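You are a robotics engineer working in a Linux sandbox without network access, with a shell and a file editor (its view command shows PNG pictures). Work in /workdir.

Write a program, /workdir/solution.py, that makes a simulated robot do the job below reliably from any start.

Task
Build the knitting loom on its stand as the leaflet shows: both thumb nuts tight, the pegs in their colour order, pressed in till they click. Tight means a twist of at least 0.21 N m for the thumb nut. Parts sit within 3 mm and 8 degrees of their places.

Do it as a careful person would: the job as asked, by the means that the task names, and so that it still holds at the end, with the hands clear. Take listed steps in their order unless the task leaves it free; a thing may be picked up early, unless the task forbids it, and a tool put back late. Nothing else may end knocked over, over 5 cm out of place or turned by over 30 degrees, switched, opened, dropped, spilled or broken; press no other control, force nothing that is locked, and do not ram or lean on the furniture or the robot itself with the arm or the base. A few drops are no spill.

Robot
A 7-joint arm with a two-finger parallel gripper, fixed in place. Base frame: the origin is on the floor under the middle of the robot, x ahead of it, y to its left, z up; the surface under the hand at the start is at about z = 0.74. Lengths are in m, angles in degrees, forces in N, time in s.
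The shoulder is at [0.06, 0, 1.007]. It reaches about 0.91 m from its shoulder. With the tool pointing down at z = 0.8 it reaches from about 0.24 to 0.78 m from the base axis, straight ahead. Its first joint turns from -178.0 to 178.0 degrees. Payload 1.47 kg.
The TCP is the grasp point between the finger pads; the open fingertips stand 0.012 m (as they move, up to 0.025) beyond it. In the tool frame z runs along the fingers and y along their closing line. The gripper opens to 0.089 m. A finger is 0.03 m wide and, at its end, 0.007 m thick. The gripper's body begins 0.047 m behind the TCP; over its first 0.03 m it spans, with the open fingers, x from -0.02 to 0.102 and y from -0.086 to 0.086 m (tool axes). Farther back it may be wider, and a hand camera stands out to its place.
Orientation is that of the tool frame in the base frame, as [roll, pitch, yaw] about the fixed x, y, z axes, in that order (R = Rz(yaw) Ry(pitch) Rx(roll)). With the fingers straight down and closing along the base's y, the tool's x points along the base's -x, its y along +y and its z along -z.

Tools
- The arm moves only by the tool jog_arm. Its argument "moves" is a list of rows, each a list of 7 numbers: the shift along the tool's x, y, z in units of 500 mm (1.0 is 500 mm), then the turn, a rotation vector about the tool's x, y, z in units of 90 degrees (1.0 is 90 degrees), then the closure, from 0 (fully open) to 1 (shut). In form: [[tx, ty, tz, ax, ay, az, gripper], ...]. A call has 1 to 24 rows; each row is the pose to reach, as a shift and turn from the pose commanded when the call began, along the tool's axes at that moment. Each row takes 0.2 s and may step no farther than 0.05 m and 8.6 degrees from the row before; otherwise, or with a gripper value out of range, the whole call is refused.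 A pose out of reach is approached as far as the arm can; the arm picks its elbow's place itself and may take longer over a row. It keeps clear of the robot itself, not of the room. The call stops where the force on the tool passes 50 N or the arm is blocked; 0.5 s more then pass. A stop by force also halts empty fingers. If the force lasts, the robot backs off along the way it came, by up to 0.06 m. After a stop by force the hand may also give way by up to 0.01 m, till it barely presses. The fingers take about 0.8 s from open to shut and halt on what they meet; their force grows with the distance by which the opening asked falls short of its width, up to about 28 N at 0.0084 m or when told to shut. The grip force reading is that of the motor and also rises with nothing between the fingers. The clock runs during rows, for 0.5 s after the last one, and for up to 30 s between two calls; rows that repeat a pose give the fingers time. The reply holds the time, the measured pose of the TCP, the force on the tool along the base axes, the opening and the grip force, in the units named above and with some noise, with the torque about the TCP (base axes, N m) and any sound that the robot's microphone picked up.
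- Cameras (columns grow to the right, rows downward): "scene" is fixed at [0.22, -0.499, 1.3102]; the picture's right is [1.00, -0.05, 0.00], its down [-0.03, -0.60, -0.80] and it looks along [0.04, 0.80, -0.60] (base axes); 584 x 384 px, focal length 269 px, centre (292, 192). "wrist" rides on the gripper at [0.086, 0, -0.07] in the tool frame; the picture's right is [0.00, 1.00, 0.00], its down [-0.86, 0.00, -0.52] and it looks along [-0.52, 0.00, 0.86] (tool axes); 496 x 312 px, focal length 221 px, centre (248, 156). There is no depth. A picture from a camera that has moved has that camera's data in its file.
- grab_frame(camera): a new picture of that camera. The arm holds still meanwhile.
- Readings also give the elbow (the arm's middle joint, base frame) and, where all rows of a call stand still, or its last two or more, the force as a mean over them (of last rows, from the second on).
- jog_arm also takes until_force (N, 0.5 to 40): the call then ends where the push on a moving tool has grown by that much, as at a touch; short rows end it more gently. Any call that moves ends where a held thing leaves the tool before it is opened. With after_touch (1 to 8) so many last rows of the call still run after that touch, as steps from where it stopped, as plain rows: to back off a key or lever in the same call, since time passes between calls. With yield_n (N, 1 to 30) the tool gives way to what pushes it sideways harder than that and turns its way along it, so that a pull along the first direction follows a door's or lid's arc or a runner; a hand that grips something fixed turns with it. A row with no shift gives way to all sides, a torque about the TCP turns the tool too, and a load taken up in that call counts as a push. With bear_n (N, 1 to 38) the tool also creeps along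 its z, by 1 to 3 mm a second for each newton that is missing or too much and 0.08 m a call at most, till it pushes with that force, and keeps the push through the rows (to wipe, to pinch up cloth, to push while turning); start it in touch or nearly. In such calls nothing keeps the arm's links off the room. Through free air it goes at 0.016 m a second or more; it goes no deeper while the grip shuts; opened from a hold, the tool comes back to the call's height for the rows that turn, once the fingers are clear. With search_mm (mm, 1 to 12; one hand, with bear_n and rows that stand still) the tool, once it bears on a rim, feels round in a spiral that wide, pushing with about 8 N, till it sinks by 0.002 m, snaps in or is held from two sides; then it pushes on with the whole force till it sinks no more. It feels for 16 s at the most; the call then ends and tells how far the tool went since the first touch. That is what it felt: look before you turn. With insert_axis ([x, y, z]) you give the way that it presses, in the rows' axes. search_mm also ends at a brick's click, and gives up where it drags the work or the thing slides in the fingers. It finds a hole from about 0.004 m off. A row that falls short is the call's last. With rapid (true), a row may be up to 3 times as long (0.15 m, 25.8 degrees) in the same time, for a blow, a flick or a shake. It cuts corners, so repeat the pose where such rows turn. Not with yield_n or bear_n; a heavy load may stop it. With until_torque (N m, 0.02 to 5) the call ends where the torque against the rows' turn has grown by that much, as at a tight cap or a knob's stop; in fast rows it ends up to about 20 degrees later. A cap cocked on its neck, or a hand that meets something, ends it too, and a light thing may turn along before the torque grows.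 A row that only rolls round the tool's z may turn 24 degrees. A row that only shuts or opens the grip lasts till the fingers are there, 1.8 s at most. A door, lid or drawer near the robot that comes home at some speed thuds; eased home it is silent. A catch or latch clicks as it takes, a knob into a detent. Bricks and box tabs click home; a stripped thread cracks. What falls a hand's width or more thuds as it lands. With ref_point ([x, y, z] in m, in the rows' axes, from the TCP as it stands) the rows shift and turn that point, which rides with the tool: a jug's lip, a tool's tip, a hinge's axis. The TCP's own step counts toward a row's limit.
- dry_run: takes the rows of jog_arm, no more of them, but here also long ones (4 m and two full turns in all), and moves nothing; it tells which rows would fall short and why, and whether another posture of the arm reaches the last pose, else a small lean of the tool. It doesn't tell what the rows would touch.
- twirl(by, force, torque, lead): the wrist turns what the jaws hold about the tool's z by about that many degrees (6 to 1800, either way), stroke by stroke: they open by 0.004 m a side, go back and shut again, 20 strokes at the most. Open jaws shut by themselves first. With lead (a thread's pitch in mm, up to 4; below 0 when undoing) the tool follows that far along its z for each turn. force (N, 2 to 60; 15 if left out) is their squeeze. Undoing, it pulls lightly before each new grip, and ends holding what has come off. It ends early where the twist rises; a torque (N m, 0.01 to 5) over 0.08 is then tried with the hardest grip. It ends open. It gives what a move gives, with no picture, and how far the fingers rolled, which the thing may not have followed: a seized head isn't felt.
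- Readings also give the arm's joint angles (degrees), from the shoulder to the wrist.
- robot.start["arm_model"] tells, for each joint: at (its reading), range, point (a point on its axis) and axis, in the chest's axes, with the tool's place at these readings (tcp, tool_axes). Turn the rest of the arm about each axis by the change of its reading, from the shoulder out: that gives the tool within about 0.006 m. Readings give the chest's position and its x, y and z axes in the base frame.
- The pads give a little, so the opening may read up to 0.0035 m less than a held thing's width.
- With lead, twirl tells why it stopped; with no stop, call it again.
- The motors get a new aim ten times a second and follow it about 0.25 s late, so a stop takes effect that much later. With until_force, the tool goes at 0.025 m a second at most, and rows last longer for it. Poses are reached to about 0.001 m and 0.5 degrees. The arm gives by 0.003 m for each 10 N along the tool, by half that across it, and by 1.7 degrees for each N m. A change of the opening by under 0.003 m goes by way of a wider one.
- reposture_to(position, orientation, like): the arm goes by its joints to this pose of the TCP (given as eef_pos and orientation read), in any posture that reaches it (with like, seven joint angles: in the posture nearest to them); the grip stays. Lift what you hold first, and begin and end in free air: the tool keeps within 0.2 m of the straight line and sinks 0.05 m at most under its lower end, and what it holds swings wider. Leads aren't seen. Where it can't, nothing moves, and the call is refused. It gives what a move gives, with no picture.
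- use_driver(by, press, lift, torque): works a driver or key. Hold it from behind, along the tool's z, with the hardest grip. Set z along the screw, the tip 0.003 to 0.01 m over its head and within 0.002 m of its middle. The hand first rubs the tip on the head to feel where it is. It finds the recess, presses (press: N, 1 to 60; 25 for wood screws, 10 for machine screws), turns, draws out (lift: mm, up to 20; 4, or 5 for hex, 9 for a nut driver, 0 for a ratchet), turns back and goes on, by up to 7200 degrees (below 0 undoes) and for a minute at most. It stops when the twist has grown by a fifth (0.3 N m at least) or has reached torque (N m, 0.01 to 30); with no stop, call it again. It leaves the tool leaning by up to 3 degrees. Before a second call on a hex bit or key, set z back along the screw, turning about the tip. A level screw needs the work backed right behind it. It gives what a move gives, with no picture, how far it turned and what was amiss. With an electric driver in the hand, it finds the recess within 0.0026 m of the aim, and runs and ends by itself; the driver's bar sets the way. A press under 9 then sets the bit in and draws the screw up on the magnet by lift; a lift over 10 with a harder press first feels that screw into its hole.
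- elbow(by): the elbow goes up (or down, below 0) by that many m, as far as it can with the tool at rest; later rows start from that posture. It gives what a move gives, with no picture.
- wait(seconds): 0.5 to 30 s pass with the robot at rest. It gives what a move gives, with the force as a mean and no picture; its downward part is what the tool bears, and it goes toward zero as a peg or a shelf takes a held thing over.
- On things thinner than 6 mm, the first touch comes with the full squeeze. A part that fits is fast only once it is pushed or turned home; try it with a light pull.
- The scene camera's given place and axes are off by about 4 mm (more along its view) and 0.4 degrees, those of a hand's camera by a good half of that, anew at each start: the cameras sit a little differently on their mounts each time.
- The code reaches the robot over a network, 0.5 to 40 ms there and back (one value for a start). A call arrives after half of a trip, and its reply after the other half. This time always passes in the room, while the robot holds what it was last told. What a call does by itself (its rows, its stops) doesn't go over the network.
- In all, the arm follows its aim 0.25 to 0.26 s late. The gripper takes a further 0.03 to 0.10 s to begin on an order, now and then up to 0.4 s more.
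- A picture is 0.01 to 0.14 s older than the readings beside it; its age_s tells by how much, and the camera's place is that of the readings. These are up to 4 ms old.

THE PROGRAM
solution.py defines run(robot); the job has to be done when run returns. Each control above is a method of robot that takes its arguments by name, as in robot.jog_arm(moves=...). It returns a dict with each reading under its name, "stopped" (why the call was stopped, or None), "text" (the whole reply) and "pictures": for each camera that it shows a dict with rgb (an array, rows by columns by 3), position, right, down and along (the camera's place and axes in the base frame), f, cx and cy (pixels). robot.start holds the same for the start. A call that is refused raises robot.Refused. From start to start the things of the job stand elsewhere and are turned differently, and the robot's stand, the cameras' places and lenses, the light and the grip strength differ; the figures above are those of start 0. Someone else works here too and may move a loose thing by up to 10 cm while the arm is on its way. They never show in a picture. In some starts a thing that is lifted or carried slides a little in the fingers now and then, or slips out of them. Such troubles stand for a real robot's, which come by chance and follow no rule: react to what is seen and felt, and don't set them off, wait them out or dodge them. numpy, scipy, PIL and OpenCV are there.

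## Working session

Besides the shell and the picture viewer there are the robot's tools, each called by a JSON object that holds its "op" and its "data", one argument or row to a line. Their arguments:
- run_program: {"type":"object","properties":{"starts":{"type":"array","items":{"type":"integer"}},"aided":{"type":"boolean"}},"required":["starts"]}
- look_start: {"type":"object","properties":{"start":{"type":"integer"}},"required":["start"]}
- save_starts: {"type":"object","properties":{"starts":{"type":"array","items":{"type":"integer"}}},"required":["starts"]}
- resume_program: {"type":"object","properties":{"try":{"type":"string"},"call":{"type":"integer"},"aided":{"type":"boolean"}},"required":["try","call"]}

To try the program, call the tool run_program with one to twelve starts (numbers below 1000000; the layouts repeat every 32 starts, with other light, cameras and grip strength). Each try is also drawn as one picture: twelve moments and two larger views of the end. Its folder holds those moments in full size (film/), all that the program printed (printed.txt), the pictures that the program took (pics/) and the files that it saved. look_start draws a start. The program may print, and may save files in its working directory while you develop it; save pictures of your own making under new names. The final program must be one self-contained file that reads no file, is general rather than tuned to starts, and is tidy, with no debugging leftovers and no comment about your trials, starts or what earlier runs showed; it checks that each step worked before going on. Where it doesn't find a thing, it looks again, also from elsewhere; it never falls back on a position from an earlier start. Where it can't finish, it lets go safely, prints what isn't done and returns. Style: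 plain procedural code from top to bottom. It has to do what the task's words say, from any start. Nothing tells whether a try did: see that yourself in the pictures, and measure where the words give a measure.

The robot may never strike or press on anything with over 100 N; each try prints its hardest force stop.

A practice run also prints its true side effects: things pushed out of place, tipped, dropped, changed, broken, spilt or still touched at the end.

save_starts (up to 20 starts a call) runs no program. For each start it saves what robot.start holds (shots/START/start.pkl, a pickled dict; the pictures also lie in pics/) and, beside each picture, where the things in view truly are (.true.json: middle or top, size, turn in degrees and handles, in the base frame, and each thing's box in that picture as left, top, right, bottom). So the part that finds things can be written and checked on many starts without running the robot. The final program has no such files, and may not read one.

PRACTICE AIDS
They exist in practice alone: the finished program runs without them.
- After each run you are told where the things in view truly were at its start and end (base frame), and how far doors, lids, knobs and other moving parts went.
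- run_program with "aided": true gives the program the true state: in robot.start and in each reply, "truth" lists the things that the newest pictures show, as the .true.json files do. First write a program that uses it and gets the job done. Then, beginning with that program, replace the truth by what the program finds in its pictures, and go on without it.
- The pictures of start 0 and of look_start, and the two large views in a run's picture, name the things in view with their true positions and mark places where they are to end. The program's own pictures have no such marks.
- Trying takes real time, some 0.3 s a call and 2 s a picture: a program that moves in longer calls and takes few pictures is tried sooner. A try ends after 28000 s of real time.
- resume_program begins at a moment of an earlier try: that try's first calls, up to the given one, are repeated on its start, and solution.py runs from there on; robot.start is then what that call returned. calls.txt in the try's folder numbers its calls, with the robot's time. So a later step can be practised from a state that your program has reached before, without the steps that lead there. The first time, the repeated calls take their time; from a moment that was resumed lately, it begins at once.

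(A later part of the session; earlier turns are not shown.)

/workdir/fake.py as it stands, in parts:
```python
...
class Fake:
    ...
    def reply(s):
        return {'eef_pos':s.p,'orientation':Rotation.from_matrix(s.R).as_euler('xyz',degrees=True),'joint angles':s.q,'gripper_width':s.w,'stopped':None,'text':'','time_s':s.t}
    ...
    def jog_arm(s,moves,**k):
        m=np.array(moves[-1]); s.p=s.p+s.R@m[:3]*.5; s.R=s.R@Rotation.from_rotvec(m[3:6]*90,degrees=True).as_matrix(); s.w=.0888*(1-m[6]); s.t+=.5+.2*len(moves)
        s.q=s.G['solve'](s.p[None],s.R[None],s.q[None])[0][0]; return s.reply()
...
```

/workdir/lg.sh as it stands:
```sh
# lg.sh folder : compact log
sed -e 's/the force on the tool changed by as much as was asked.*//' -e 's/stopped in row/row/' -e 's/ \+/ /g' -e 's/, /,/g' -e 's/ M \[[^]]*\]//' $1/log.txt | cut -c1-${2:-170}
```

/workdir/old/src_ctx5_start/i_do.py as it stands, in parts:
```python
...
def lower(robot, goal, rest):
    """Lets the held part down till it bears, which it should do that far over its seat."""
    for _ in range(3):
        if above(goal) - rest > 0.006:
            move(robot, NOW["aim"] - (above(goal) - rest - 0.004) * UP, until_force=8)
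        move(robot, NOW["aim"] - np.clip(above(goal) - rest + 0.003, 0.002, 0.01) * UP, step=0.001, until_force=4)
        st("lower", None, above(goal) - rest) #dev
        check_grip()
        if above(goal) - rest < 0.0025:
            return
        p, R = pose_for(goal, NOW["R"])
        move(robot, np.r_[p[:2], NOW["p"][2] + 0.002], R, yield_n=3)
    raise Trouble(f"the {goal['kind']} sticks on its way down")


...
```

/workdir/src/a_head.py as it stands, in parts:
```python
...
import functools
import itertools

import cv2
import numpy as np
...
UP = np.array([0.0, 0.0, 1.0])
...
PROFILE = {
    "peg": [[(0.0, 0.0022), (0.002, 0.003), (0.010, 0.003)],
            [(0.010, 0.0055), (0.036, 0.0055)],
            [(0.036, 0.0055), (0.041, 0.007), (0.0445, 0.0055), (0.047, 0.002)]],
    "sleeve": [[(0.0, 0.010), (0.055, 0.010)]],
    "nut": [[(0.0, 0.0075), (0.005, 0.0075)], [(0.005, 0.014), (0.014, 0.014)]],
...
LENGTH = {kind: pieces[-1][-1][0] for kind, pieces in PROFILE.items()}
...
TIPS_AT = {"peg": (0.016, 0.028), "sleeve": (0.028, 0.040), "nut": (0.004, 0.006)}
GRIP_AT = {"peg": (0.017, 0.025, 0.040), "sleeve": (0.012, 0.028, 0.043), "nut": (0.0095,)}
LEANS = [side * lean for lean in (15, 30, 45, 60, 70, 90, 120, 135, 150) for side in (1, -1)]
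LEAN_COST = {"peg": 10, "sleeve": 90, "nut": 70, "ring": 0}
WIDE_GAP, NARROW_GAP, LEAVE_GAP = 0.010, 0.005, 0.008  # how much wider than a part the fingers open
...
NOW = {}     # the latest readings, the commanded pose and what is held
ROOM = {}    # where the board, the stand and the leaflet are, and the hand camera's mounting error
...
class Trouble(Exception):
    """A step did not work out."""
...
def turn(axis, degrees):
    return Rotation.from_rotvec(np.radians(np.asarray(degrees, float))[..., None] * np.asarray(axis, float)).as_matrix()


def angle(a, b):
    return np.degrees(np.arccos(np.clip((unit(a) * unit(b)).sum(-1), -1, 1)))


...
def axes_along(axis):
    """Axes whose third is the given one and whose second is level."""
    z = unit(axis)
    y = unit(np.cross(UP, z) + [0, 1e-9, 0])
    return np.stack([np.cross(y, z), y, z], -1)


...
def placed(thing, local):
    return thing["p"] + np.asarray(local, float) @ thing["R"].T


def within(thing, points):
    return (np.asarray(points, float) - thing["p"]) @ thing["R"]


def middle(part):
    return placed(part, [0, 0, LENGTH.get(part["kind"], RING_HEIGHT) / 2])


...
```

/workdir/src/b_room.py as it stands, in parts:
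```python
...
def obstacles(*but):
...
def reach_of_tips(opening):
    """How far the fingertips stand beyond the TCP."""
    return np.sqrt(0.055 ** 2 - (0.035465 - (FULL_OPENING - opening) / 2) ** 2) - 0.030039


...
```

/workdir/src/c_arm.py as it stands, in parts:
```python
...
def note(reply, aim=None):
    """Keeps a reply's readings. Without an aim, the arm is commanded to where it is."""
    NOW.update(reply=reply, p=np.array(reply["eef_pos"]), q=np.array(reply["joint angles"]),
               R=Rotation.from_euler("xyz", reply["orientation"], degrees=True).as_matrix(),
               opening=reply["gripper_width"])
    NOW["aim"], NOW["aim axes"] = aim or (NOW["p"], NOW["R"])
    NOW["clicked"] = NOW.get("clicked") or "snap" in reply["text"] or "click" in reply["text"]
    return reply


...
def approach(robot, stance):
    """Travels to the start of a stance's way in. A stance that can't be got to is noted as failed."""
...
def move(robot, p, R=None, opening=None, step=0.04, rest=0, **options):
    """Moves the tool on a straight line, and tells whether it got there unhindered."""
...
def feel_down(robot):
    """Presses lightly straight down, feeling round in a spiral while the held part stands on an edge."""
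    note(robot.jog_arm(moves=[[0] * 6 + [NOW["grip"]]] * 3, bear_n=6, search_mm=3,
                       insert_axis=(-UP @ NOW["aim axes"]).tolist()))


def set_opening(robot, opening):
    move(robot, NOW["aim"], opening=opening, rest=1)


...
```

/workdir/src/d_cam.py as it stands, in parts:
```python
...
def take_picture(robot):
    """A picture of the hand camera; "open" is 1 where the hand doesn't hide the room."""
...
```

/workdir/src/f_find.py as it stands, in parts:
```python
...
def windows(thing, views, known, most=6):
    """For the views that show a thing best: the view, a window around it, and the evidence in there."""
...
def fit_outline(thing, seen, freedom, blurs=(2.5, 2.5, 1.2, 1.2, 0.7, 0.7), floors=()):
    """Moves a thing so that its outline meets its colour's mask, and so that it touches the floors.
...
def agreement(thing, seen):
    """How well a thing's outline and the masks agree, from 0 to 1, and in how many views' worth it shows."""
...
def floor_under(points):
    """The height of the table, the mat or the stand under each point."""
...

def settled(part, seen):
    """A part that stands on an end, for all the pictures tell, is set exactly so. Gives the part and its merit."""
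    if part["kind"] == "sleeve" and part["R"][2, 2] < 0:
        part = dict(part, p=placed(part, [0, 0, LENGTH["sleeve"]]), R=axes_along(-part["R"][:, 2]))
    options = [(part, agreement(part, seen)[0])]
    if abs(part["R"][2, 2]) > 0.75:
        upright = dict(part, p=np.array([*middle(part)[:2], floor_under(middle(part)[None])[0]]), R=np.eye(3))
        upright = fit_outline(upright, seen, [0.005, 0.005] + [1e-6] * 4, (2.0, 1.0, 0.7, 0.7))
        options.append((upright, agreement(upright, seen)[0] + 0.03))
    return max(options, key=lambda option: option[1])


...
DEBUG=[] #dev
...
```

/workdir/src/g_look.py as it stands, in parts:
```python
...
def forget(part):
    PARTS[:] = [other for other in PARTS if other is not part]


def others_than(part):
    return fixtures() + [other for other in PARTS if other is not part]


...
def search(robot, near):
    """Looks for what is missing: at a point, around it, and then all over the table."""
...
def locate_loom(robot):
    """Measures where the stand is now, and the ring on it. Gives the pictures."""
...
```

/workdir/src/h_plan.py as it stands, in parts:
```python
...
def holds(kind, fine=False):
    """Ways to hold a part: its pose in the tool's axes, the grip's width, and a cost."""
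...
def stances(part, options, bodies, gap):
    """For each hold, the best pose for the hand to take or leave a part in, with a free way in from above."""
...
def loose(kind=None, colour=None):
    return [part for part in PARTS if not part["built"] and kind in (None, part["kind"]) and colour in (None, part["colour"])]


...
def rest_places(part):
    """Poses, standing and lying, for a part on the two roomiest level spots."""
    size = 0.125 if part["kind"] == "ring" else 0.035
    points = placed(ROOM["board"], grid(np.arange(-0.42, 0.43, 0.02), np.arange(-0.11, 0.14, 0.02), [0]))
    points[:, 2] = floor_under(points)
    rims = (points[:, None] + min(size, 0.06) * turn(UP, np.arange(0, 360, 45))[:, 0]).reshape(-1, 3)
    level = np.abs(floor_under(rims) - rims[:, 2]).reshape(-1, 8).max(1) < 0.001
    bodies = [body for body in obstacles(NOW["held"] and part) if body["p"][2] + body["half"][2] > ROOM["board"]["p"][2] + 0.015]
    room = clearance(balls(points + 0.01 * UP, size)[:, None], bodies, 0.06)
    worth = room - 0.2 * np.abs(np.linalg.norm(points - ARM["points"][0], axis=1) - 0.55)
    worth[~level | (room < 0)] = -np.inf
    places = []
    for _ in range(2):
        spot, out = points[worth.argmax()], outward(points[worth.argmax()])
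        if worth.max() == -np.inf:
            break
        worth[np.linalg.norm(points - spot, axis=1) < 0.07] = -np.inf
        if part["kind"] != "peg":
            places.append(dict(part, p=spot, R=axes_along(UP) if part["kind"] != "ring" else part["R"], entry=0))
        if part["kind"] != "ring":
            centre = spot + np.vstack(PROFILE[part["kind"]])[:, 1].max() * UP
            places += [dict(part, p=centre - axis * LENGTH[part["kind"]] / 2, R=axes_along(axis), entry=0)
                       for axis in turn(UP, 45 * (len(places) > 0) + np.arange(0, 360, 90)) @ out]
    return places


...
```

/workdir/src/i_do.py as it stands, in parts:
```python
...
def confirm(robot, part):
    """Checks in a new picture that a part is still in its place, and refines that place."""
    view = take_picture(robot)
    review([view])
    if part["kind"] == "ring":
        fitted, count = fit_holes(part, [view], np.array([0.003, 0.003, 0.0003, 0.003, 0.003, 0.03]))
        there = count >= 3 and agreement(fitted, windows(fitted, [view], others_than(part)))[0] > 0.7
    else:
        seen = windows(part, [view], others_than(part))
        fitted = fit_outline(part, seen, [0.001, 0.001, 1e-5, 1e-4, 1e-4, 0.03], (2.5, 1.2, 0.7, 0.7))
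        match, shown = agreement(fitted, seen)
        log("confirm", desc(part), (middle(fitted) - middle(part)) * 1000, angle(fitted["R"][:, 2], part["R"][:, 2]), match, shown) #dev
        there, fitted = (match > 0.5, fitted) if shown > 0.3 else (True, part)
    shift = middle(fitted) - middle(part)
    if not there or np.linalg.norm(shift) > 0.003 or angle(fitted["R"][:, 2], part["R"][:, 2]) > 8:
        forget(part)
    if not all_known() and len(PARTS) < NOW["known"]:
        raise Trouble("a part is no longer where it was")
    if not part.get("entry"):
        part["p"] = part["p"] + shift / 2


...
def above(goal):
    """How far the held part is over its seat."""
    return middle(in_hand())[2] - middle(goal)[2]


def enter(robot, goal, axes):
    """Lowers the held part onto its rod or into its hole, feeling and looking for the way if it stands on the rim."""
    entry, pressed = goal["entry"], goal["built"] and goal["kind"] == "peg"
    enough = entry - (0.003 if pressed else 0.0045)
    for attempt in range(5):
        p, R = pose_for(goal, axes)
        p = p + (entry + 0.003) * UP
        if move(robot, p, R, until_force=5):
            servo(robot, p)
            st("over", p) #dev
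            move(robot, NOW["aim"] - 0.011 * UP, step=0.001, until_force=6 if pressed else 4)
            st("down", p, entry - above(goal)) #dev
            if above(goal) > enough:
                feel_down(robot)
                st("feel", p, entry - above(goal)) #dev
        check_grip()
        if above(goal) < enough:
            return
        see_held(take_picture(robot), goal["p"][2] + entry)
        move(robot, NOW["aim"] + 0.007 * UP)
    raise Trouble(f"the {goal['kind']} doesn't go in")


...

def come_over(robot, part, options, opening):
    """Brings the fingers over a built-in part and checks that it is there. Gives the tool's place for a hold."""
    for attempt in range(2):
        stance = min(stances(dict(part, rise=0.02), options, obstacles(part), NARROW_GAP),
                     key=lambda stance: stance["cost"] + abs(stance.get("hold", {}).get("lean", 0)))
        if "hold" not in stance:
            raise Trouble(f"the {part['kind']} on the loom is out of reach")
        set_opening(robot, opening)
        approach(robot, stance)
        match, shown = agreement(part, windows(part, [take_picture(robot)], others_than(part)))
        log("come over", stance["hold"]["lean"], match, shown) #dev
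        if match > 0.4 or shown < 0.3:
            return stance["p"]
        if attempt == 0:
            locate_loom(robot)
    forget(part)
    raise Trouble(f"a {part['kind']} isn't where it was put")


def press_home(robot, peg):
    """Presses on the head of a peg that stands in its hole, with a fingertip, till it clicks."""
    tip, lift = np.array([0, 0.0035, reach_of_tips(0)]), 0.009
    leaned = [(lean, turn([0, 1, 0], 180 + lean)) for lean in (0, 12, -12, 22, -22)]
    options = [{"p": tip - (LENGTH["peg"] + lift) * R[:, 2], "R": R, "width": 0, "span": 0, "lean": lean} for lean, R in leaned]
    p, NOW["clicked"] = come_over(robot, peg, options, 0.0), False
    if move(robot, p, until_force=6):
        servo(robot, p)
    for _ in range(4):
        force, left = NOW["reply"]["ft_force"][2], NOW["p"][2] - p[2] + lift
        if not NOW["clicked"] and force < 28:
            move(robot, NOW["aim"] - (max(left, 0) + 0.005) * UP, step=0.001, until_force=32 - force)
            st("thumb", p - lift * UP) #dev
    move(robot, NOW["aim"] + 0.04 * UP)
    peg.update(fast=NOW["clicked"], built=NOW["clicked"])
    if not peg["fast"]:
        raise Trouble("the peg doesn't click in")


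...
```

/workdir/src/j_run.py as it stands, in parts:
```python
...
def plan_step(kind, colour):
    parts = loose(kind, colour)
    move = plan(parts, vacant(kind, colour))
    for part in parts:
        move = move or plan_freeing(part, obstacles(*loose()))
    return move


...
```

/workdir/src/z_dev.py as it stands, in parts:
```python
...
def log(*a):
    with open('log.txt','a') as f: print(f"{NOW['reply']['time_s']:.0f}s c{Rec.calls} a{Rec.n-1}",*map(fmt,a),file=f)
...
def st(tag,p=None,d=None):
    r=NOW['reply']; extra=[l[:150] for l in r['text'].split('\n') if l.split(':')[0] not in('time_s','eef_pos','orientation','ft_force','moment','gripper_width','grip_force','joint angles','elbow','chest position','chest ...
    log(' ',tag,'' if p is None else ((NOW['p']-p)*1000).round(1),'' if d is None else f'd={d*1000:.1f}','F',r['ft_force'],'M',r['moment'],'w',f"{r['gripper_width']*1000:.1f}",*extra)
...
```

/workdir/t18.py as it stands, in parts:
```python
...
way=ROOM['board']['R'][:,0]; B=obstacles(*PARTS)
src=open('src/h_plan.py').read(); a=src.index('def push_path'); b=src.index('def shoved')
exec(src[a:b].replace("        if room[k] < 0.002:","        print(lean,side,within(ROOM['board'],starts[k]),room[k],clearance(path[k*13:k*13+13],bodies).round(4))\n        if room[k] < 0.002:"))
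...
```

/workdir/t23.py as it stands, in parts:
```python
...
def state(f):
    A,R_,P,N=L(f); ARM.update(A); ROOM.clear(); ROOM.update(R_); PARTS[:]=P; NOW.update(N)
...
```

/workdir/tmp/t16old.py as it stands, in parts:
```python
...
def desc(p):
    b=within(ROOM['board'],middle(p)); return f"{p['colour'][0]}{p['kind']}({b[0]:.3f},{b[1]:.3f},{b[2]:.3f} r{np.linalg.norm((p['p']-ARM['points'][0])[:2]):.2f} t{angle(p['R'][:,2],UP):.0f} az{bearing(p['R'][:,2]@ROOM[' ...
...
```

```bash
cd /workdir && for s in 128 129 134 138; do echo == $s; sh lg.sh runs/027_start$s 170 | grep "inspect" | awk '{printf "%s/%s ", $(NF-1),$NF}'; echo; sh lg.sh runs/027_start$s 200 | grep -c "MOVE"; sh lg.sh runs/027_start$s 200 | grep "thumb\|feel\|refused\|blocked\|come over\|gone\|PUSH" | cut -c1-170; done; cat t23.py t24.py
```

```text
== 128
0.73/3.95 0.78/2.32 0.76/3.92 0.85/3.17 0.64/3.55 0.68/3.50 0.78/1.97 0.85/1.89 0.83/2.65 0.82/3.81 0.81/3.10 0.72/2.64 0.87/2.62 0.94/3.60 
23
263s c189 a39 come over 0 0.83 0.97
454s c215 a43 feel [ 0. -0.1 -14. ] d=11.0 F [0.4,-0.5,0.2] w 27.7 the tool went since the first touch: [-0.0011,0.0,-0.0099] row 3: it sank and bears again,or is held fr
460s c222 a44 come over 0 0.84 1.00
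1047s c503 a76 feel [-2.8 -1.6 -7.7] d=4.6 F [-0.1,0.0,-0.1] w 13.5 the tool went since the first touch: [-0.0031,-0.0019,-0.0054] row 3: it sank and bears again,or is he
== 129
0.79/3.94 0.80/1.86 0.86/2.99 0.73/3.97 0.63/3.44 0.76/2.29 0.65/2.80 0.81/3.59 0.85/2.63 0.83/1.96 0.81/2.71 0.65/3.42 0.89/1.16 0.93/3.61 
22
56s c57 a17 PUSH tpeg(0.269,0.067,0.016 t89 az19) [34. -0. 0.] 0 real 170
111s c79 a20 PUSH ypeg(0.245,0.014,0.016 t90 az-166) [29. -0. 0.] 0 real 257
257s c142 a30 PUSH ypeg(0.268,0.016,0.016 t88 az-162) [24. -0. 0.] 0 real 438
378s c217 a41 feel [-1. -3.3 0.4] d=0.4 F [-0.1,3.8,5.4] w 18.9 the tool went since the first touch: [-0.0009,-0.0025,-0.0001]
417s c247 a45 feel [-0.8 -1. -0.5] d=-0.2 F [-0.7,0.7,-2.2] w 30.3 the tool went since the first touch: [-0.0013,-0.0009,-0.0143] row 3: it sank and bears again,or is hel
454s c277 a49 feel [ -1. -1.7 -13.6] d=10.6 F [-0.1,0.4,-0.2] w 25.6 the tool went since the first touch: [-0.0016,-0.0039,-0.0106] row 3: it sank and bears again,or is h
460s c284 a50 come over 0 0.82 0.95
657s c323 a55 come over 0 0.84 0.98
900s c384 a62 refused [-13. 7. 6. 138. 66. 46. 50.] [ 17. -5. 27. 135. 34. 5. -9.]
972s c426 a66 come over 0 0.81 0.89
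978s c429 a66 thumb [2. 2.6 2.5] F [-0.4,0.2,10.2] w 0.1
980s c430 a66 thumb [ 2.4 3.2 -1.6] F [-0.5,-1.1,17.2] w 0.1 heard: snap
== 134
0.79/3.92 0.84/3.02 0.73/3.96 0.64/3.45 0.84/2.12 0.64/2.50 0.71/2.47 0.81/3.63 0.82/2.69 0.83/2.90 0.62/3.41 0.88/0.86 0.91/2.70 0.94/3.51 
27
93s c63 a19 PUSH ypeg(0.231,-0.044,0.016 t88 az-151) [-84. -0. 0.] 12 real 194
316s c213 a45 feel [-0. -1.1 -0.9] d=0.3 F [-0.5,-0.3,0.9] w 30.5 the tool went since the first touch: [-0.0004,-0.001,-0.0077] row 3: it sank and bears again,or is held 
395s c274 a56 come over 0 0.87 0.99
640s c344 a67 come over 0 0.88 0.97
1176s c592 a95 feel [ 1.1 -3.1 -9.9] d=6.4 F [0.4,-0.6,0.5] w 13.7 the tool went since the first touch: [0.0006,-0.0032,-0.0059] row 3: it sank and bears again,or is held
1242s c633 a100 refused [ 60. 26. 4. 150. 0. -53. -2.] [ 44. 5. -1. 124. -17. 22. -150.]
1277s c651 a102 come over 0 0.93 0.87
1282s c653 a102 thumb [1.3 1.2 2.5] F [-0.2,-0.5,8.6] w 0.0
1284s c654 a102 thumb [ 2.3 2.5 -0.8] F [-0.1,-1.6,13.9] w 0.0 heard: snap
== 138
0.75/3.96 0.78/3.92 0.83/3.10 0.77/1.02 0.59/3.35 0.80/2.67 0.77/2.76 0.94/3.62 0.96/1.18 0.84/3.57 0.90/3.67 0.82/3.89 0.80/3.95 0.65/3.39 
22
267s c186 a39 come over 0 0.87 1.00
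510s c256 a50 come over 0 0.87 0.97
897s c412 a65 refused [30. 40. 0. 56. 7. 86. 72.] [ 71. 51. -11. 67. -58. 64. -72.]
1164s c581 a81 refused [ 12. 74. 23. 44. 42. 28. -81.] [16. 55. 3. 53. 19. 93. 46.]
1222s c615 a85 come over -12 0.95 0.44
1228s c618 a85 thumb [1.4 0.1 3.7] F [-0.1,-0.1,7.7] w 0.0
1230s c619 a85 thumb [ 1.6 0.7 -1.1] F [-1.7,-0.7,12.6] w 0.0 heard: snap
from dev import *
def state(f):
    A,R_,P,N=L(f); ARM.update(A); ROOM.clear(); ROOM.update(R_); PARTS[:]=P; NOW.update(N)
if __name__=='__main__':
    state('runs/023_start64/s0388.pkl'); m=plan_step('peg','pink'); NOW['opening']=m['take']['opening']
    print(NOW['q']); 
    for q in route(m['take']['q']): print(q.round(0),forward(q[None])[0],forward(q[None])[1][0][:,2])
    state('runs/023_start64/s0361.pkl'); m=plan_step('peg','pink'); NOW['opening']=.014; NOW['q']=m['take']['q']; NOW['held']=dict(m['take']['hold'],part=m['part'])
    s=stances(m['goal'],[NOW['held']],obstacles(m['part']),LEAVE_GAP)[0]
    print(NOW['q']); 
    for q in route(s['q']): print(q.round(0),forward(q[None])[0],forward(q[None])[1][0][:,2])
    print(ARM['limits'].T)
# t24.py folder scale cols a.. : tiles pictures
from dev import *
f=sys.argv[1]; ims=[]
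for a in sys.argv[4:]:
    im=bgr(L(f'{f}/a{int(a):02d}.pkl')['c']['rgb']); cv2.putText(im,a,(4,16),0,.6,(0,0,255),2); ims.append(im)
tile(ims,int(sys.argv[3]),s=float(sys.argv[2]))
```

View /workdir/runs/027_start134/film.png

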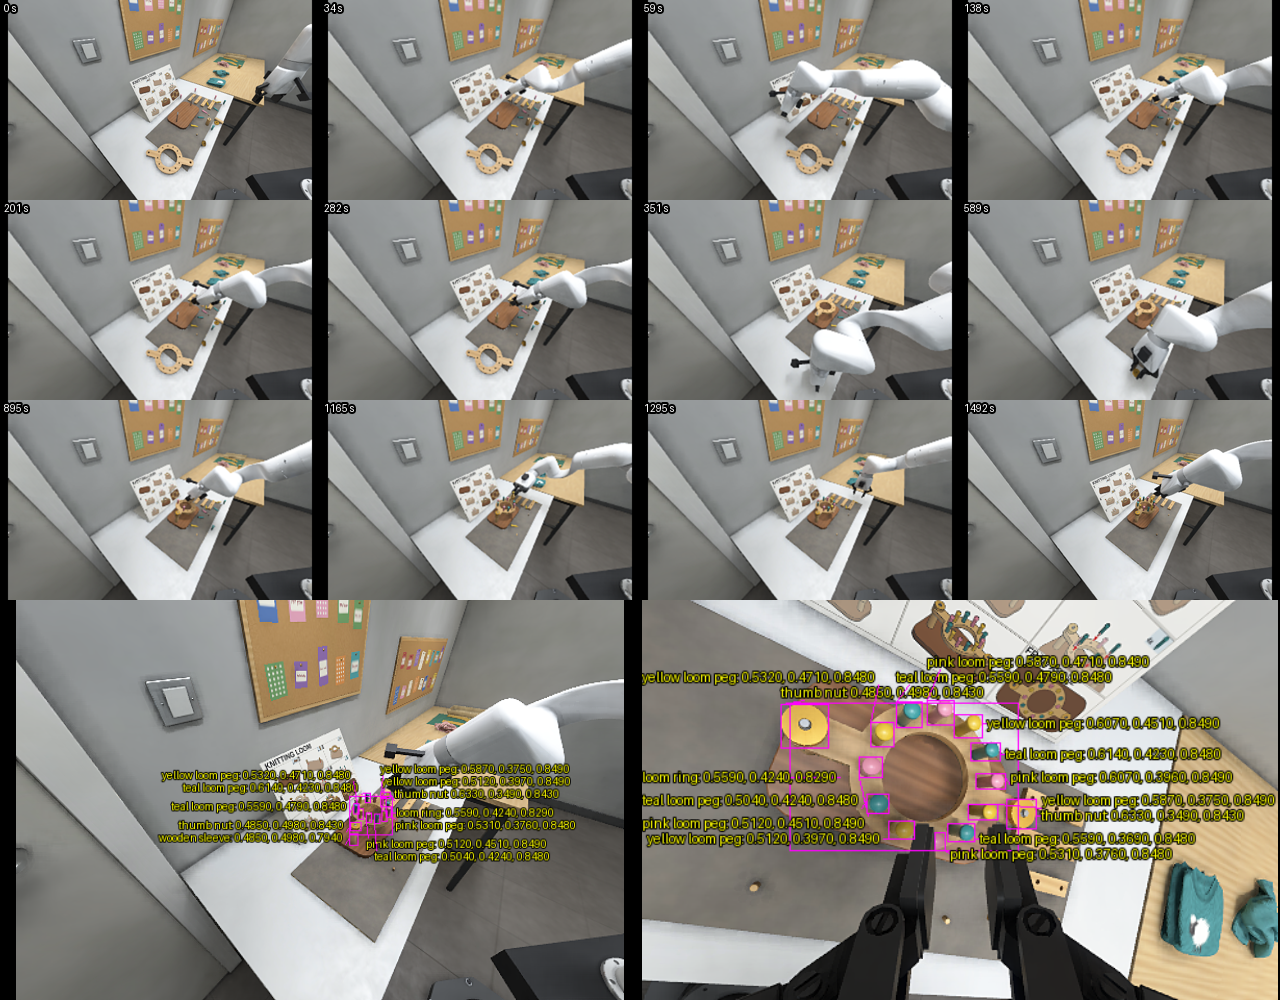

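```bash
cd /workdir && cat runs/027_start*/log.txt | grep -o "heard.*" | sort | uniq -c; grep -h "sank" runs/027_start*/log.txt | head -2 | cut -c1-400;  ls runs/027_start153 | head -80 | tr '\n' ' '; python3 t24.py runs/027_start153 1 2 37 38 39 42
```

```text
     47 heard: snap
454s c215 a43   feel [  0.   -0.1 -14. ] d=11.0 F [0.4, -0.5, 0.2] M [0.01, 0.0, 0.0] w 27.7 the tool went since the first touch: [-0.0011, 0.0, -0.0099] stopped in row 3: it sank and bears again, or is held from two sides; the commanded pose is now the measured one
1047s c503 a76   feel [-2.8 -1.6 -7.7] d=4.6 F [-0.1, 0.0, -0.1] M [0.01, 0.01, -0.03] w 13.5 the tool went since the first touch: [-0.0031, -0.0019, -0.0054] stopped in row 3: it sank and bears again, or is held from two sides; the commanded pose is now the measured one
a00.pkl a01.pkl a02.pkl a03.pkl a04.pkl a05.pkl a06.pkl a07.pkl a08.pkl a09.pkl a10.pkl a11.pkl a12.pkl a13.pkl a14.pkl a15.pkl a16.pkl a17.pkl a18.pkl a19.pkl a20.pkl a21.pkl a22.pkl a23.pkl a24.pkl a25.pkl a26.pkl a27.pkl a28.pkl a29.pkl a30.pkl a31.pkl a32.pkl a33.pkl a34.pkl a35.pkl a36.pkl a37.pkl a38.pkl a39.pkl a40.pkl a41.pkl a42.pkl a43.pkl a44.pkl a45.pkl a46.pkl a47.pkl a48.pkl a49.pkl a50.pkl a51.pkl a52.pkl a53.pkl a54.pkl a55.pkl a56.pkl a57.pkl a58.pkl a59.pkl a60.pkl a61.pkl a62.pkl a63.pkl calls.txt film film.png log.txt pics printed.txt s0059.pkl s0089.pkl s0116.pkl s0145.pkl s0172.pkl s0182.pkl s0201.pkl s0222.pkl s0234.pkl s0246.pkl 
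```

View /workdir/v/a.png

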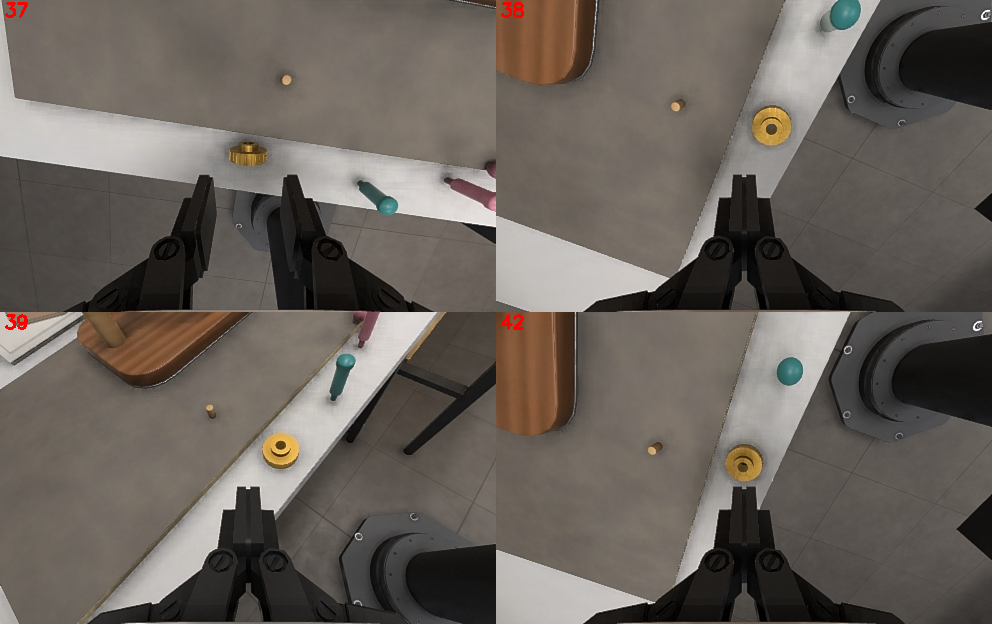

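```bash
cd /workdir && cat > t26.py <<'E'
from t23 import *
import time
state('runs/027_start153/s0182.pkl'); m=plan_step('nut','yellow'); h=m['take']['hold']; print(h, reach_of_tips(h['width']), m['take']['R'], m['goal']['R'])
state('runs/027_start153/s0222.pkl'); n=loose('nut')[0]; print(desc(n), n['p'], floor_under(n['p'][None]))
for fine in (False,):
  for gap in (WIDE_GAP,NARROW_GAP):
    H=holds('nut',fine); S=stances(n,H,obstacles(n),gap)
    print(gap,[(h['lean'],(middle(dict(h,kind='nut'))*1000).round(1).tolist(),round(s['cost'])) for h,s in zip(H,S) if 'hold' in s])
print(len(H)); 
for h in H: print(h['lean'],((placed(h,[0,0,.0095])-reach_of_tips(h['width'])*UP)*1000).round(1),round(h['width']*1000),round(h['cost']))
E
OMP_NUM_THREADS=1 python3 t26.py
```

```text
{'p': array([0.0169, 0.    , 0.0245]), 'R': array([[-0.342 ,  0.    , -0.9397],
       [ 0.    ,  1.    ,  0.    ],
       [ 0.9397,  0.    , -0.342 ]]), 'width': np.float64(0.028), 'span': np.float64(0.028), 'lean': 70, 'cost': np.float64(38.0)} 0.0247272831950462 [[ 0.9538  0.1564  0.2565]
 [ 0.1511 -0.9877  0.0406]
 [ 0.2597  0.     -0.9657]] [[1. 0. 0.]
 [0. 1. 0.]
 [0. 0. 1.]]Traceback (most recent call last):
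  File "/workdir/t26.py", line 4, in <module>
    state('runs/027_start153/s0222.pkl'); n=loose('nut')[0]; print(desc(n), n['p'], floor_under(n['p'][None]))
                                                                   ^^^^
NameError: name 'desc' is not defined
```

```bash
cd /workdir && cat dev.py; sed -i 's/print(desc(n), n/print(n["R"][:,2], n/' t26.py; OMP_NUM_THREADS=1 python3 t26.py | tail -n +7 | cut -c1-900 | head -90
```

```text
import sys,pickle,glob,time,json
import numpy as np, cv2
np.set_printoptions(suppress=True,linewidth=200,precision=4)
for f in sorted(glob.glob('/workdir/src/[a-y]_*.py')): exec(compile(open(f).read(),f,'exec'))
L=lambda f:pickle.load(open(f,'rb'))
def bgr(a): return np.clip(a,0,255).astype(np.uint8)[...,::-1].copy()
def tile(ims,cols,name='/workdir/v/a.png',s=1):
    ims=list(ims)
    while len(ims)%cols: ims.append(ims[0]*0)
    o=np.vstack([np.hstack(ims[k:k+cols]) for k in range(0,len(ims),cols)])
    cv2.imwrite(name,o if s==1 else cv2.resize(o,None,fx=s,fy=s,interpolation=cv2.INTER_AREA if s<1 else cv2.INTER_CUBIC))
def load(folder):
    st=L(folder+'/start.pkl'); learn_arm(st); sc=as_view(st['pictures']['scene']); s=find_stand_roughly(sc); PARTS.clear()
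    ROOM.clear(); ROOM.update({'stand':s,'board':{'p':placed(s,[0,-0.05,-STAND_TOP]),'R':s['R']},'scene camera':sc['position'],'mount':np.zeros(6)}); ROOM['page']=page_at(-0.012,0.183,0,0.02)
    NOW.update(held=None); views=[]; T={}
    for f in sorted(glob.glob(folder+'/a*.pkl')):
        d=L(f); NOW.update(d['now']); v=as_view(d['c']); v['open']=1-shadow(v,spread(carried(),NOW['p'][None],NOW['R'][None])[0]).astype(np.float32); views.append(v)
        for t in d['truth'] or []:
            T[t['name'],tuple(np.round(t['centre'],3))]=t
    out=[]
    for t in T.values():
        if not any(o['name']==t['name'] and np.linalg.norm(np.subtract(o['centre'],t['centre']))<.005 for o in out): out.append(t)
    return views,out
SETS=sorted(glob.glob('/workdir/runs/016_start*'))
CLEAN=sorted(glob.glob('/workdir/runs/017_start*'))
def ready(f):
    V,T=load(f); r=calibrate(V); return [remounted(v,ROOM['mount']) for v in V],T,r
def tpose(t):
    n=t['name']; kind='peg' if 'peg' in n else 'nut' if 'nut' in n else 'sleeve' if 'sleeve' in n else 'ring' if 'ring' in n else None
    return kind,(n.split()[0] if kind=='peg' else 'yellow' if kind=='nut' else 'wood')
def compare(T,verbose=False):
    out=[];E=[]
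    for t in T:
        kind,col=tpose(t)
        if kind is None: continue
        c=[p for p in PARTS if p['kind']==kind and p['colour']==col]
        p=min(c,key=lambda p:np.linalg.norm(middle(p)-t['centre']),default=None)
        if p is None or np.linalg.norm(middle(p)-t['centre'])>.01: out.append(f'MISS {col} {kind} {t["centre"]} {t["tilt"]}'); continue
        e=(middle(p)-t['centre'])*1000; tl=angle(p['R'][:,2],UP); dt=tl-t['tilt']
        if kind=='sleeve': dt=min(tl,180-tl)-min(t['tilt'],180-t['tilt'])
        E.append([*e,dt])
        if verbose or np.abs(e).max()>2.6 or abs(dt)>4: out.append(f'{col} {kind} e{e.round(1)} tilt {tl:.0f}/{t["tilt"]}'+(f' yaw {(bearing(p["R"][:,0])-t["yaw"]+90)%180-90:.1f}' if kind=='ring' else ''))
    return out,np.array(E)
def full(f):
    V,T=load(f); calibrate(V); balance_white(V); return [prepared(v) for v in V],T
def overlay(v,things,s=2):
    im=cv2.resize(bgr(v['rgb']),None,fx=s,fy=s,interpolation=cv2.INTER_CUBIC); v2=dict(v,f=v['f']*s,centre=(v['centre']+.5)*s-.5)
    for t in things:
        m=(silhouette(v2,t,(0,0),im.shape[1::-1])>.5).astype(np.uint8)
        cv2.drawContours(im,cv2.findContours(cv2.dilate(m,np.ones((3,3))),cv2.RETR_LIST,cv2.CHAIN_APPROX_NONE)[0],-1,(0,255,0),1)
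    return im
def crops(V,P,things,colour,n=4,half=.03,px=200):
    vs=[v for v in V if shows(v,np.array([P]))[0]]; vs.sort(key=lambda v:np.linalg.norm(v['position']-P)); out=[]
    for v in vs[:n]:
        k=px/(2*half*v['f']/((P-v['position'])@v['axes'][2])); c=project(v,P)
        M=np.array([[k,0,px/2-k*c[0]],[0,k,px/2-k*c[1]]]); w=lambda x:cv2.warpAffine(x,M,(px,px),flags=cv2.INTER_CUBIC)
        im=bgr(w(v['rgb'])); m=bgr(np.dstack([w(v['masks'][colour])*255]*3)); v2=dict(v,f=v['f']*k,centre=M@[*v['centre'],1])
        for t in things:
            s=(silhouette(v2,t,(0,0),(px,px))>.5).astype(np.uint8)
            cv2.drawContours(m,cv2.findContours(s,cv2.RETR_LIST,cv2.CHAIN_APPROX_NONE)[0],-1,(0,0,255),1)
        out+=[im,m]
    return out+[np.zeros((px,px,3),np.uint8)]*(2*n-len(out))
def cached(f):
    import os; g=f+'/found.pkl'; V,T=full(f)
    if os.path.exists(g): PARTS[:]=L(g)
    else: find_ring(V); find_parts(V); pickle.dump(PARTS,open(g,'wb'))
    return V,T
 [0. 0. 1.]]
[-0.1668 -0.0634 -0.984 ] [0.4285 0.2004 0.7557] [0.7398]
0.01 [(150, [-6.7, 0.0, 19.1], 29), (-150, [6.8, 0.0, 19.1], 45)]
0.005 [(150, [-6.7, 0.0, 19.1], 29), (-150, [6.8, 0.0, 19.1], 45)]
105
0 [ 0.   0.  -5.5] 28 0
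0 [ 0.   0.  -3.5] 28 8
15 [-7.7  0.  -7.3] 28 27
15 [-11.3   0.   -3.7] 28 28
-15 [ 7.7  0.  -7.3] 28 27
-15 [11.3  0.  -3.7] 28 28
30 [-8.4  0.  -6.6] 28 30
30 [-11.7   0.   -3.3] 28 32
-30 [ 8.4  0.  -6.6] 28 30
-30 [11.7  0.  -3.3] 28 32
45 [-8.6  0.  -6.4] 28 33
45 [-11.8   0.   -3.2] 28 34
-45 [ 8.6  0.  -6.4] 28 33
-45 [11.8  0.  -3.2] 28 34
60 [-8.4  0.  -6.6] 28 36
60 [-11.7   0.   -3.3] 28 37
-60 [ 8.4  0.  -6.6] 28 36
-60 [11.7  0.  -3.3] 28 37
70 [-8.  0. -7.] 28 38
70 [-11.5   0.   -3.5] 28 39
-70 [ 8.  0. -7.] 28 38
-70 [11.5  0.  -3.5] 28 39
90 [ 0.  0. -9.] 28 42
90 [ 0.   0.  -4.5] 28 42
-90 [ 0.  0. -9.] 28 42
-90 [ 0.   0.  -4.5] 28 42
120 [ 8.4  0.  -6.6] 28 36
120 [11.7  0.  -3.3] 28 38
-120 [-8.4  0.  -6.6] 28 36
-120 [-11.7   0.   -3.3] 28 38
135 [ 8.6  0.  -6.4] 28 33
135 [11.8  0.  -3.2] 28 34
-135 [-8.6  0.  -6.4] 28 33
-135 [-11.8   0.   -3.2] 28 34
150 [ 8.4  0.  -6.6] 28 30
150 [11.7  0.  -3.3] 28 31
-150 [-8.4  0.  -6.6] 28 30
-150 [-11.7   0.   -3.3] 28 31
0 [ 0.   0.  -3.5] 28 26
0 [-8.   0.  -3.5] 28 26
0 [ 8.   0.  -3.5] 28 26
15 [ 0.   0.  -3.5] 28 28
15 [-8.   0.  -3.5] 28 28
15 [ 8.   0.  -3.5] 28 28
-15 [ 0.   0.  -3.5] 28 28
-15 [-8.   0.  -3.5] 28 28
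-15 [ 8.   0.  -3.5] 28 28
30 [ 0.   0.  -3.5] 28 31
30 [-8.   0.  -3.5] 28 31
30 [ 8.   0.  -3.5] 28 31
-30 [ 0.   0.  -3.5] 28 31
-30 [-8.   0.  -3.5] 28 31
-30 [ 8.   0.  -3.5] 28 31
45 [ 0.   0.  -3.5] 28 33
45 [-8.   0.  -3.5] 28 33
45 [ 8.   0.  -3.5] 28 33
-45 [ 0.   0.  -3.5] 28 33
-45 [-8.   0.  -3.5] 28 33
-45 [ 8.   0.  -3.5] 28 33
60 [ 0.   0.  -3.5] 28 36
60 [-8.   0.  -3.5] 28 36
60 [ 8.   0.  -3.5] 28 36
-60 [ 0.   0.  -3.5] 28 36
-60 [-8.   0.  -3.5] 28 36
-60 [ 8.   0.  -3.5] 28 36
70 [ 0.   0.  -3.5] 28 38
70 [-8.   0.  -3.5] 28 38
70 [ 8.   0.  -3.5] 28 38
-70 [ 0.   0.  -3.5] 28 38
-70 [-8.   0.  -3.5] 28 38
-70 [ 8.   0.  -3.5] 28 38
90 [ 0.   0.  -3.5] 28 42
90 [-8.   0.  -3.5] 28 42
90 [ 8.   0.  -3.5] 28 42
-90 [ 0.   0.  -3.5] 28 42
-90 [-8.   0.  -3.5] 28 42
-90 [ 8.   0.  -3.5] 28 42
120 [ 0.   0.  -3.5] 28 36
120 [-8.   0.  -3.5] 28 36
120 [ 8.   0.  -3.5] 28 36
-120 [ 0.   0.  -3.5] 28 36
-120 [-8.   0.  -3.5] 28 36
-120 [ 8.   0.  -3.5] 28 36
135 [ 0.   0.  -3.5] 28 33
135 [-8.   0.  -3.5] 28 33
```

```bash
cd /workdir && sh lg.sh runs/027_start128 170 | grep -A22 "c391 a61" | cut -c1-150; grep -h "MOVE" runs/027_start1{28,29,34,38}/log.txt | grep "peg" | awk '{print $9,$10,$11,$12, $(NF-3)}' | sort | uniq -c | sort -k1,1nr | head -40; python3 t24.py runs/027_start128 1 2 61 62 64 65
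```

```text
871s c391 a61 confirm tpeg(0.301,0.031,0.016 t90 az78) [-0.58 -0.47 -0. ] 0.71 0.91 0.94
877s c394 a61 at [ 0.4 0.4 -0.4] F [-0.7,-0.3,0.9] w 57.4
879s c395 a61 shut [1.7 1.7 4.4] F [0.8,1.5,5.2] w 36.5
879s c395 a61 TROUBLE the peg isn't in the grip
891s c406 a63 search 0 2 17
891s c406 a63 MOVE tpeg(0.299,0.027,0.015 t88 az79) lean 90 w 47 open 52 -> tpeg(-0.260,-0.030,0.016 t90 az148) rest 374 real 1585
904s c410 a64 confirm tpeg(0.299,0.027,0.015 t88 az79) [-0.15 -0.15 -0. ] 0.25 0.90 0.93
912s c418 a64 at [ 0.1 -0.8 -0.4] F [1.1,-0.3,-0.6] w 52.0
914s c419 a64 shut [ 0.2 -0.8 0.3] F [0.3,-0.1,1.7] w 47.3
921s c424 a65 held (0.87 0.90 0.92) [ 0.12 -0.64 0.72] 1.12
927s c426 a65 lower [-0.6 -0. -0.2] d=-0.2 F [0.1,-0.1,0.8] w 47.3 row 9: 
928s c427 a65 open F [-0.3,0.3,-0.4] w 54.5
936s c435 a67 search 0 2 17
936s c435 a67 MOVE tpeg(-0.261,-0.030,0.015 t86 az148) lean 30 w 14 open 24 -> tpeg(0.040,0.012,0.109 t0 az-17) built 131 real 1653
943s c440 a68 confirm tpeg(-0.261,-0.030,0.015 t86 az148) [-0.03 -0.25 -0. ] 0.31 0.90 0.94
947s c442 a68 at [ 0.1 -0.4 -0. ] F [-0.7,0.2,-0.2] w 24.2
948s c443 a68 shut [-0. -0.4 0.1] F [-0.7,-0.3,-0.8] w 14.0
956s c448 a69 held (0.75 0.77 0.93) [-1.39 -0.09 0.54] 0.88
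956s c448 a69 hover stand 4.30 0.99 0.13
964s c455 a71 stand [ 0.11 0.16 -0. ] 0.10 0.98 0.64
964s c455 a71 ring 6 [-0.13 -0.1 0.05] -0.09
969s c458 a72 held (0.73 0.74 0.94) [-1.22 0.1 0.44] 0.90
969s c458 a72 hover stand 4.76 0.99 0.12
     18 0 w 14 open built
      8 90 w 47 open rest
      5 -30 w 14 open built
      4 -45 w 14 open built
      4 30 w 14 open built
      3 -10 w 14 open built
      3 -60 w 14 open built
      2 -30 w 11 open built
      2 -45 w 14 open rest
      2 120 w 11 open rest
      2 15 w 14 open built
      2 30 w 14 open rest
      2 60 w 14 open built
      2 70 w 14 open built
      1 -150 w 11 open rest
      1 -20 w 14 open built
      1 120 w 14 open rest
      1 30 w 11 open built
      1 45 w 11 open built
      1 45 w 11 open rest
```

View /workdir/v/a.png

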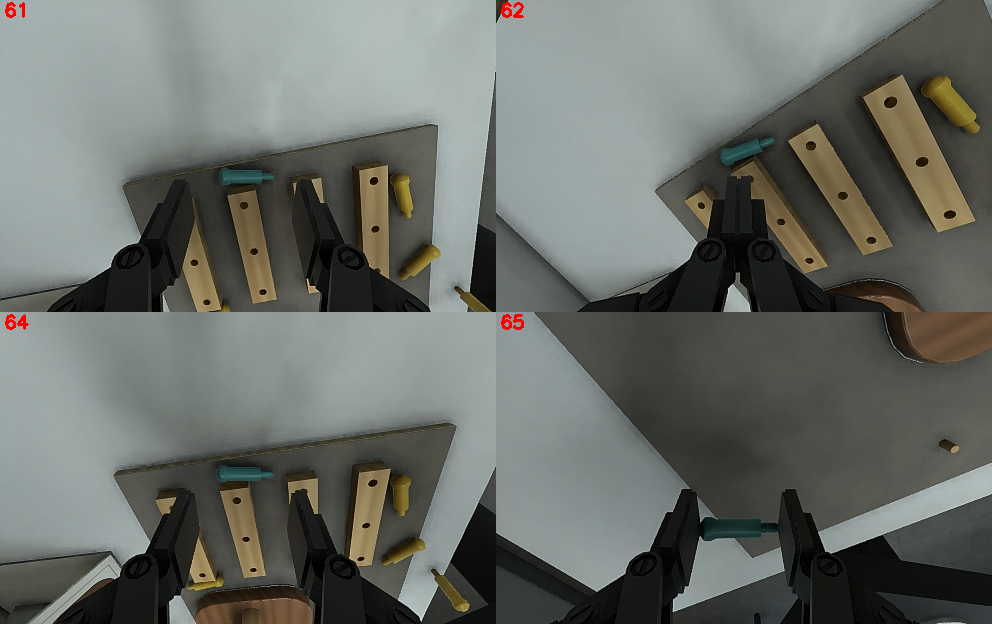

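```bash
cd /workdir && python3 - <<'E'
def sub(f,a,b):
    s=open(f).read(); assert s.count(a)==1,(f,a,s.count(a)); open(f,'w').write(s.replace(a,b))
sub('src/c_arm.py','''    """Presses lightly straight down, feeling round in a spiral while the held part stands on an edge."""
    note(robot.jog_arm(moves=[[0] * 6 + [NOW["grip"]]] * 3, bear_n=6, search_mm=3,
                       insert_axis=(-UP @ NOW["aim axes"]).tolist()))
''','''    """Presses lightly straight down, and feels round in a spiral if the held part stands on an edge."""
    height = NOW["p"][2]
    move(robot, NOW["aim"] - 0.006 * UP, step=0.001, until_force=4)
    st("again", None, height - NOW["p"][2]) #dev
    if NOW["p"][2] > height - 0.002:
        note(robot.jog_arm(moves=[[0] * 6 + [NOW["grip"]]] * 3, bear_n=6, search_mm=3,
                           insert_axis=(-UP @ NOW["aim axes"]).tolist()))
''')
sub('src/c_arm.py','''    NOW["clicked"] = NOW.get("clicked") or "snap" in reply["text"] or "click" in reply["text"]
''','''    NOW["clicked"] = NOW.get("clicked") or bool(re.search("heard.*(snap|click)", reply["text"]))
''')
sub('src/a_head.py','import itertools\n','import itertools\nimport re\n')
sub('src/i_do.py','''            if above(goal) > enough:
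                feel_down(robot)
                st("feel", p, entry - above(goal)) #dev
''','''            for _ in range(2):
                if above(goal) > enough and (_ == 0 or above(goal) < entry - 0.001):
                    feel_down(robot)
                    st("feel", p, entry - above(goal)) #dev
''')
sub('src/i_do.py','''            for _ in range(2):
                if above(goal) > enough and (_ == 0 or above(goal) < entry - 0.001):
                    feel_down(robot)
                    st("feel", p, entry - above(goal)) #dev
''','''            for limit in (np.inf, entry - 0.001):
                if enough < above(goal) < limit:
                    feel_down(robot)
                    st("feel", p, entry - above(goal)) #dev
''')
s=open('src/i_do.py').read(); a=s.index('def come_over'); b=s.index('def press_home')
s=s[:a]+'''def come_over(robot, part, options, opening):
    """Brings the fingers over a built-in part and checks that it is there. Gives the tool's place for a hold."""
    locate_loom(robot)
    stance = min(stances(dict(part, rise=0.02), options, obstacles(part), NARROW_GAP),
                 key=lambda stance: stance["cost"] + abs(stance.get("hold", {}).get("lean", 0)))
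    if "hold" not in stance:
        raise Trouble(f"the {part['kind']} on the loom is out of reach")
    set_opening(robot, opening)
    approach(robot, stance)
    match, shown = agreement(part, windows(part, [take_picture(robot)], others_than(part)))
    log("come over", stance["hold"]["lean"], match, shown) #dev
    if match < 0.4 and shown > 0.3:
        forget(part)
        raise Trouble(f"a {part['kind']} isn't where it was put")
    return stance["p"]


'''+s[b:]
open('src/i_do.py','w').write(s)
sub('src/a_head.py','"nut": (0.0095,)}','"nut": (0.0095, 0.007)}')
sub('src/a_head.py','(15, 30, 45, 60, 70, 90, 120, 135, 150)','(15, 30, 45, 60, 70, 90, 110, 120, 135, 150)')
sub('src/f_find.py','''    if abs(part["R"][2, 2]) > 0.75:
        upright = dict(part, p=np.array([*middle(part)[:2], floor_under(middle(part)[None])[0]]), R=np.eye(3))
        upright = fit_outline(upright, seen, [0.005, 0.005] + [1e-6] * 4, (2.0, 1.0, 0.7, 0.7))
        options.append((upright, agreement(upright, seen)[0] + 0.03))
''','''    if abs(part["R"][2, 2]) > 0.75:
        for pose in standing(part, np.r_[middle(part)[:2], floor_under(middle(part)[None])[0]]):
            pose = fit_outline(pose, seen, [0.005, 0.005] + [1e-6] * 4, (2.0, 1.0, 0.7, 0.7))
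            options.append((pose, agreement(pose, seen)[0] + 0.03))
    DEBUG.append((part["kind"], [round(o[1], 3) for o in options])) #dev
''')
sub('src/f_find.py','''def settled(part, seen):''','''def standing(part, spot):
    """The poses in which a part may stand on a spot: upright, and a nut also upside down."""
    poses = [dict(part, p=spot, R=np.eye(3))]
    return poses + [dict(part, p=spot + LENGTH["nut"] * UP, R=axes_along(-UP))] * (part["kind"] == "nut")


def settled(part, seen):''')
sub('src/h_plan.py','''        if part["kind"] != "peg":
            places.append(dict(part, p=spot, R=axes_along(UP) if part["kind"] != "ring" else part["R"], entry=0))
        if part["kind"] != "ring":
            centre = spot + np.vstack(PROFILE[part["kind"]])[:, 1].max() * UP
            places += [dict(part, p=centre - axis * LENGTH[part["kind"]] / 2, R=axes_along(axis), entry=0)
                       for axis in turn(UP, 45 * (len(places) > 0) + np.arange(0, 360, 90)) @ out]
    return places
''','''        if part["kind"] == "ring":
            places.append(dict(part, p=spot))
            continue
        centre = spot + np.vstack(PROFILE[part["kind"]])[:, 1].max() * UP
        places += standing(part, spot) * (part["kind"] != "peg")
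        places += [dict(part, p=centre - axis * LENGTH[part["kind"]] / 2, R=axes_along(axis))
                   for axis in turn(UP, slant + np.arange(0, 360, 90)) @ out]
    return [dict(place, entry=0) for place in places]
''')
sub('src/h_plan.py','''    for _ in range(2):
        spot, out''','''    for slant in (0, 45):
        spot, out''')
sub('src/h_plan.py','''            for _ in range(2):
                ahead''','''            for _ in range(3):
                ahead''')
E
cat > t26.py <<'E'
from t23 import *
import time
state('runs/027_start153/s0222.pkl'); n=loose('nut')[0]; 
n.update(standing(n,np.r_[middle(n)[:2],floor_under(n['p'][None])])[1])
for k in range(6):
    t=time.time(); m=plan_step('nut','yellow')
    if m is None: print(None); break
    h=m['take']['hold']; print(h['lean'],((placed(h,[0,0,.0095])-reach_of_tips(h['width'])*UP)*1000).round(1),round(m['cost']),within(ROOM['board'],middle(m['goal'])),angle(m['goal']['R'][:,2],UP),m['goal']['built'],round(time.time()-t,1))
    m['part'].update(p=m['goal']['p'],R=m['goal']['R'],built=m['goal']['built'])
    if m['goal']['built']: break
E
OMP_NUM_THREADS=1 python3 t26.py
```

```text
None
```

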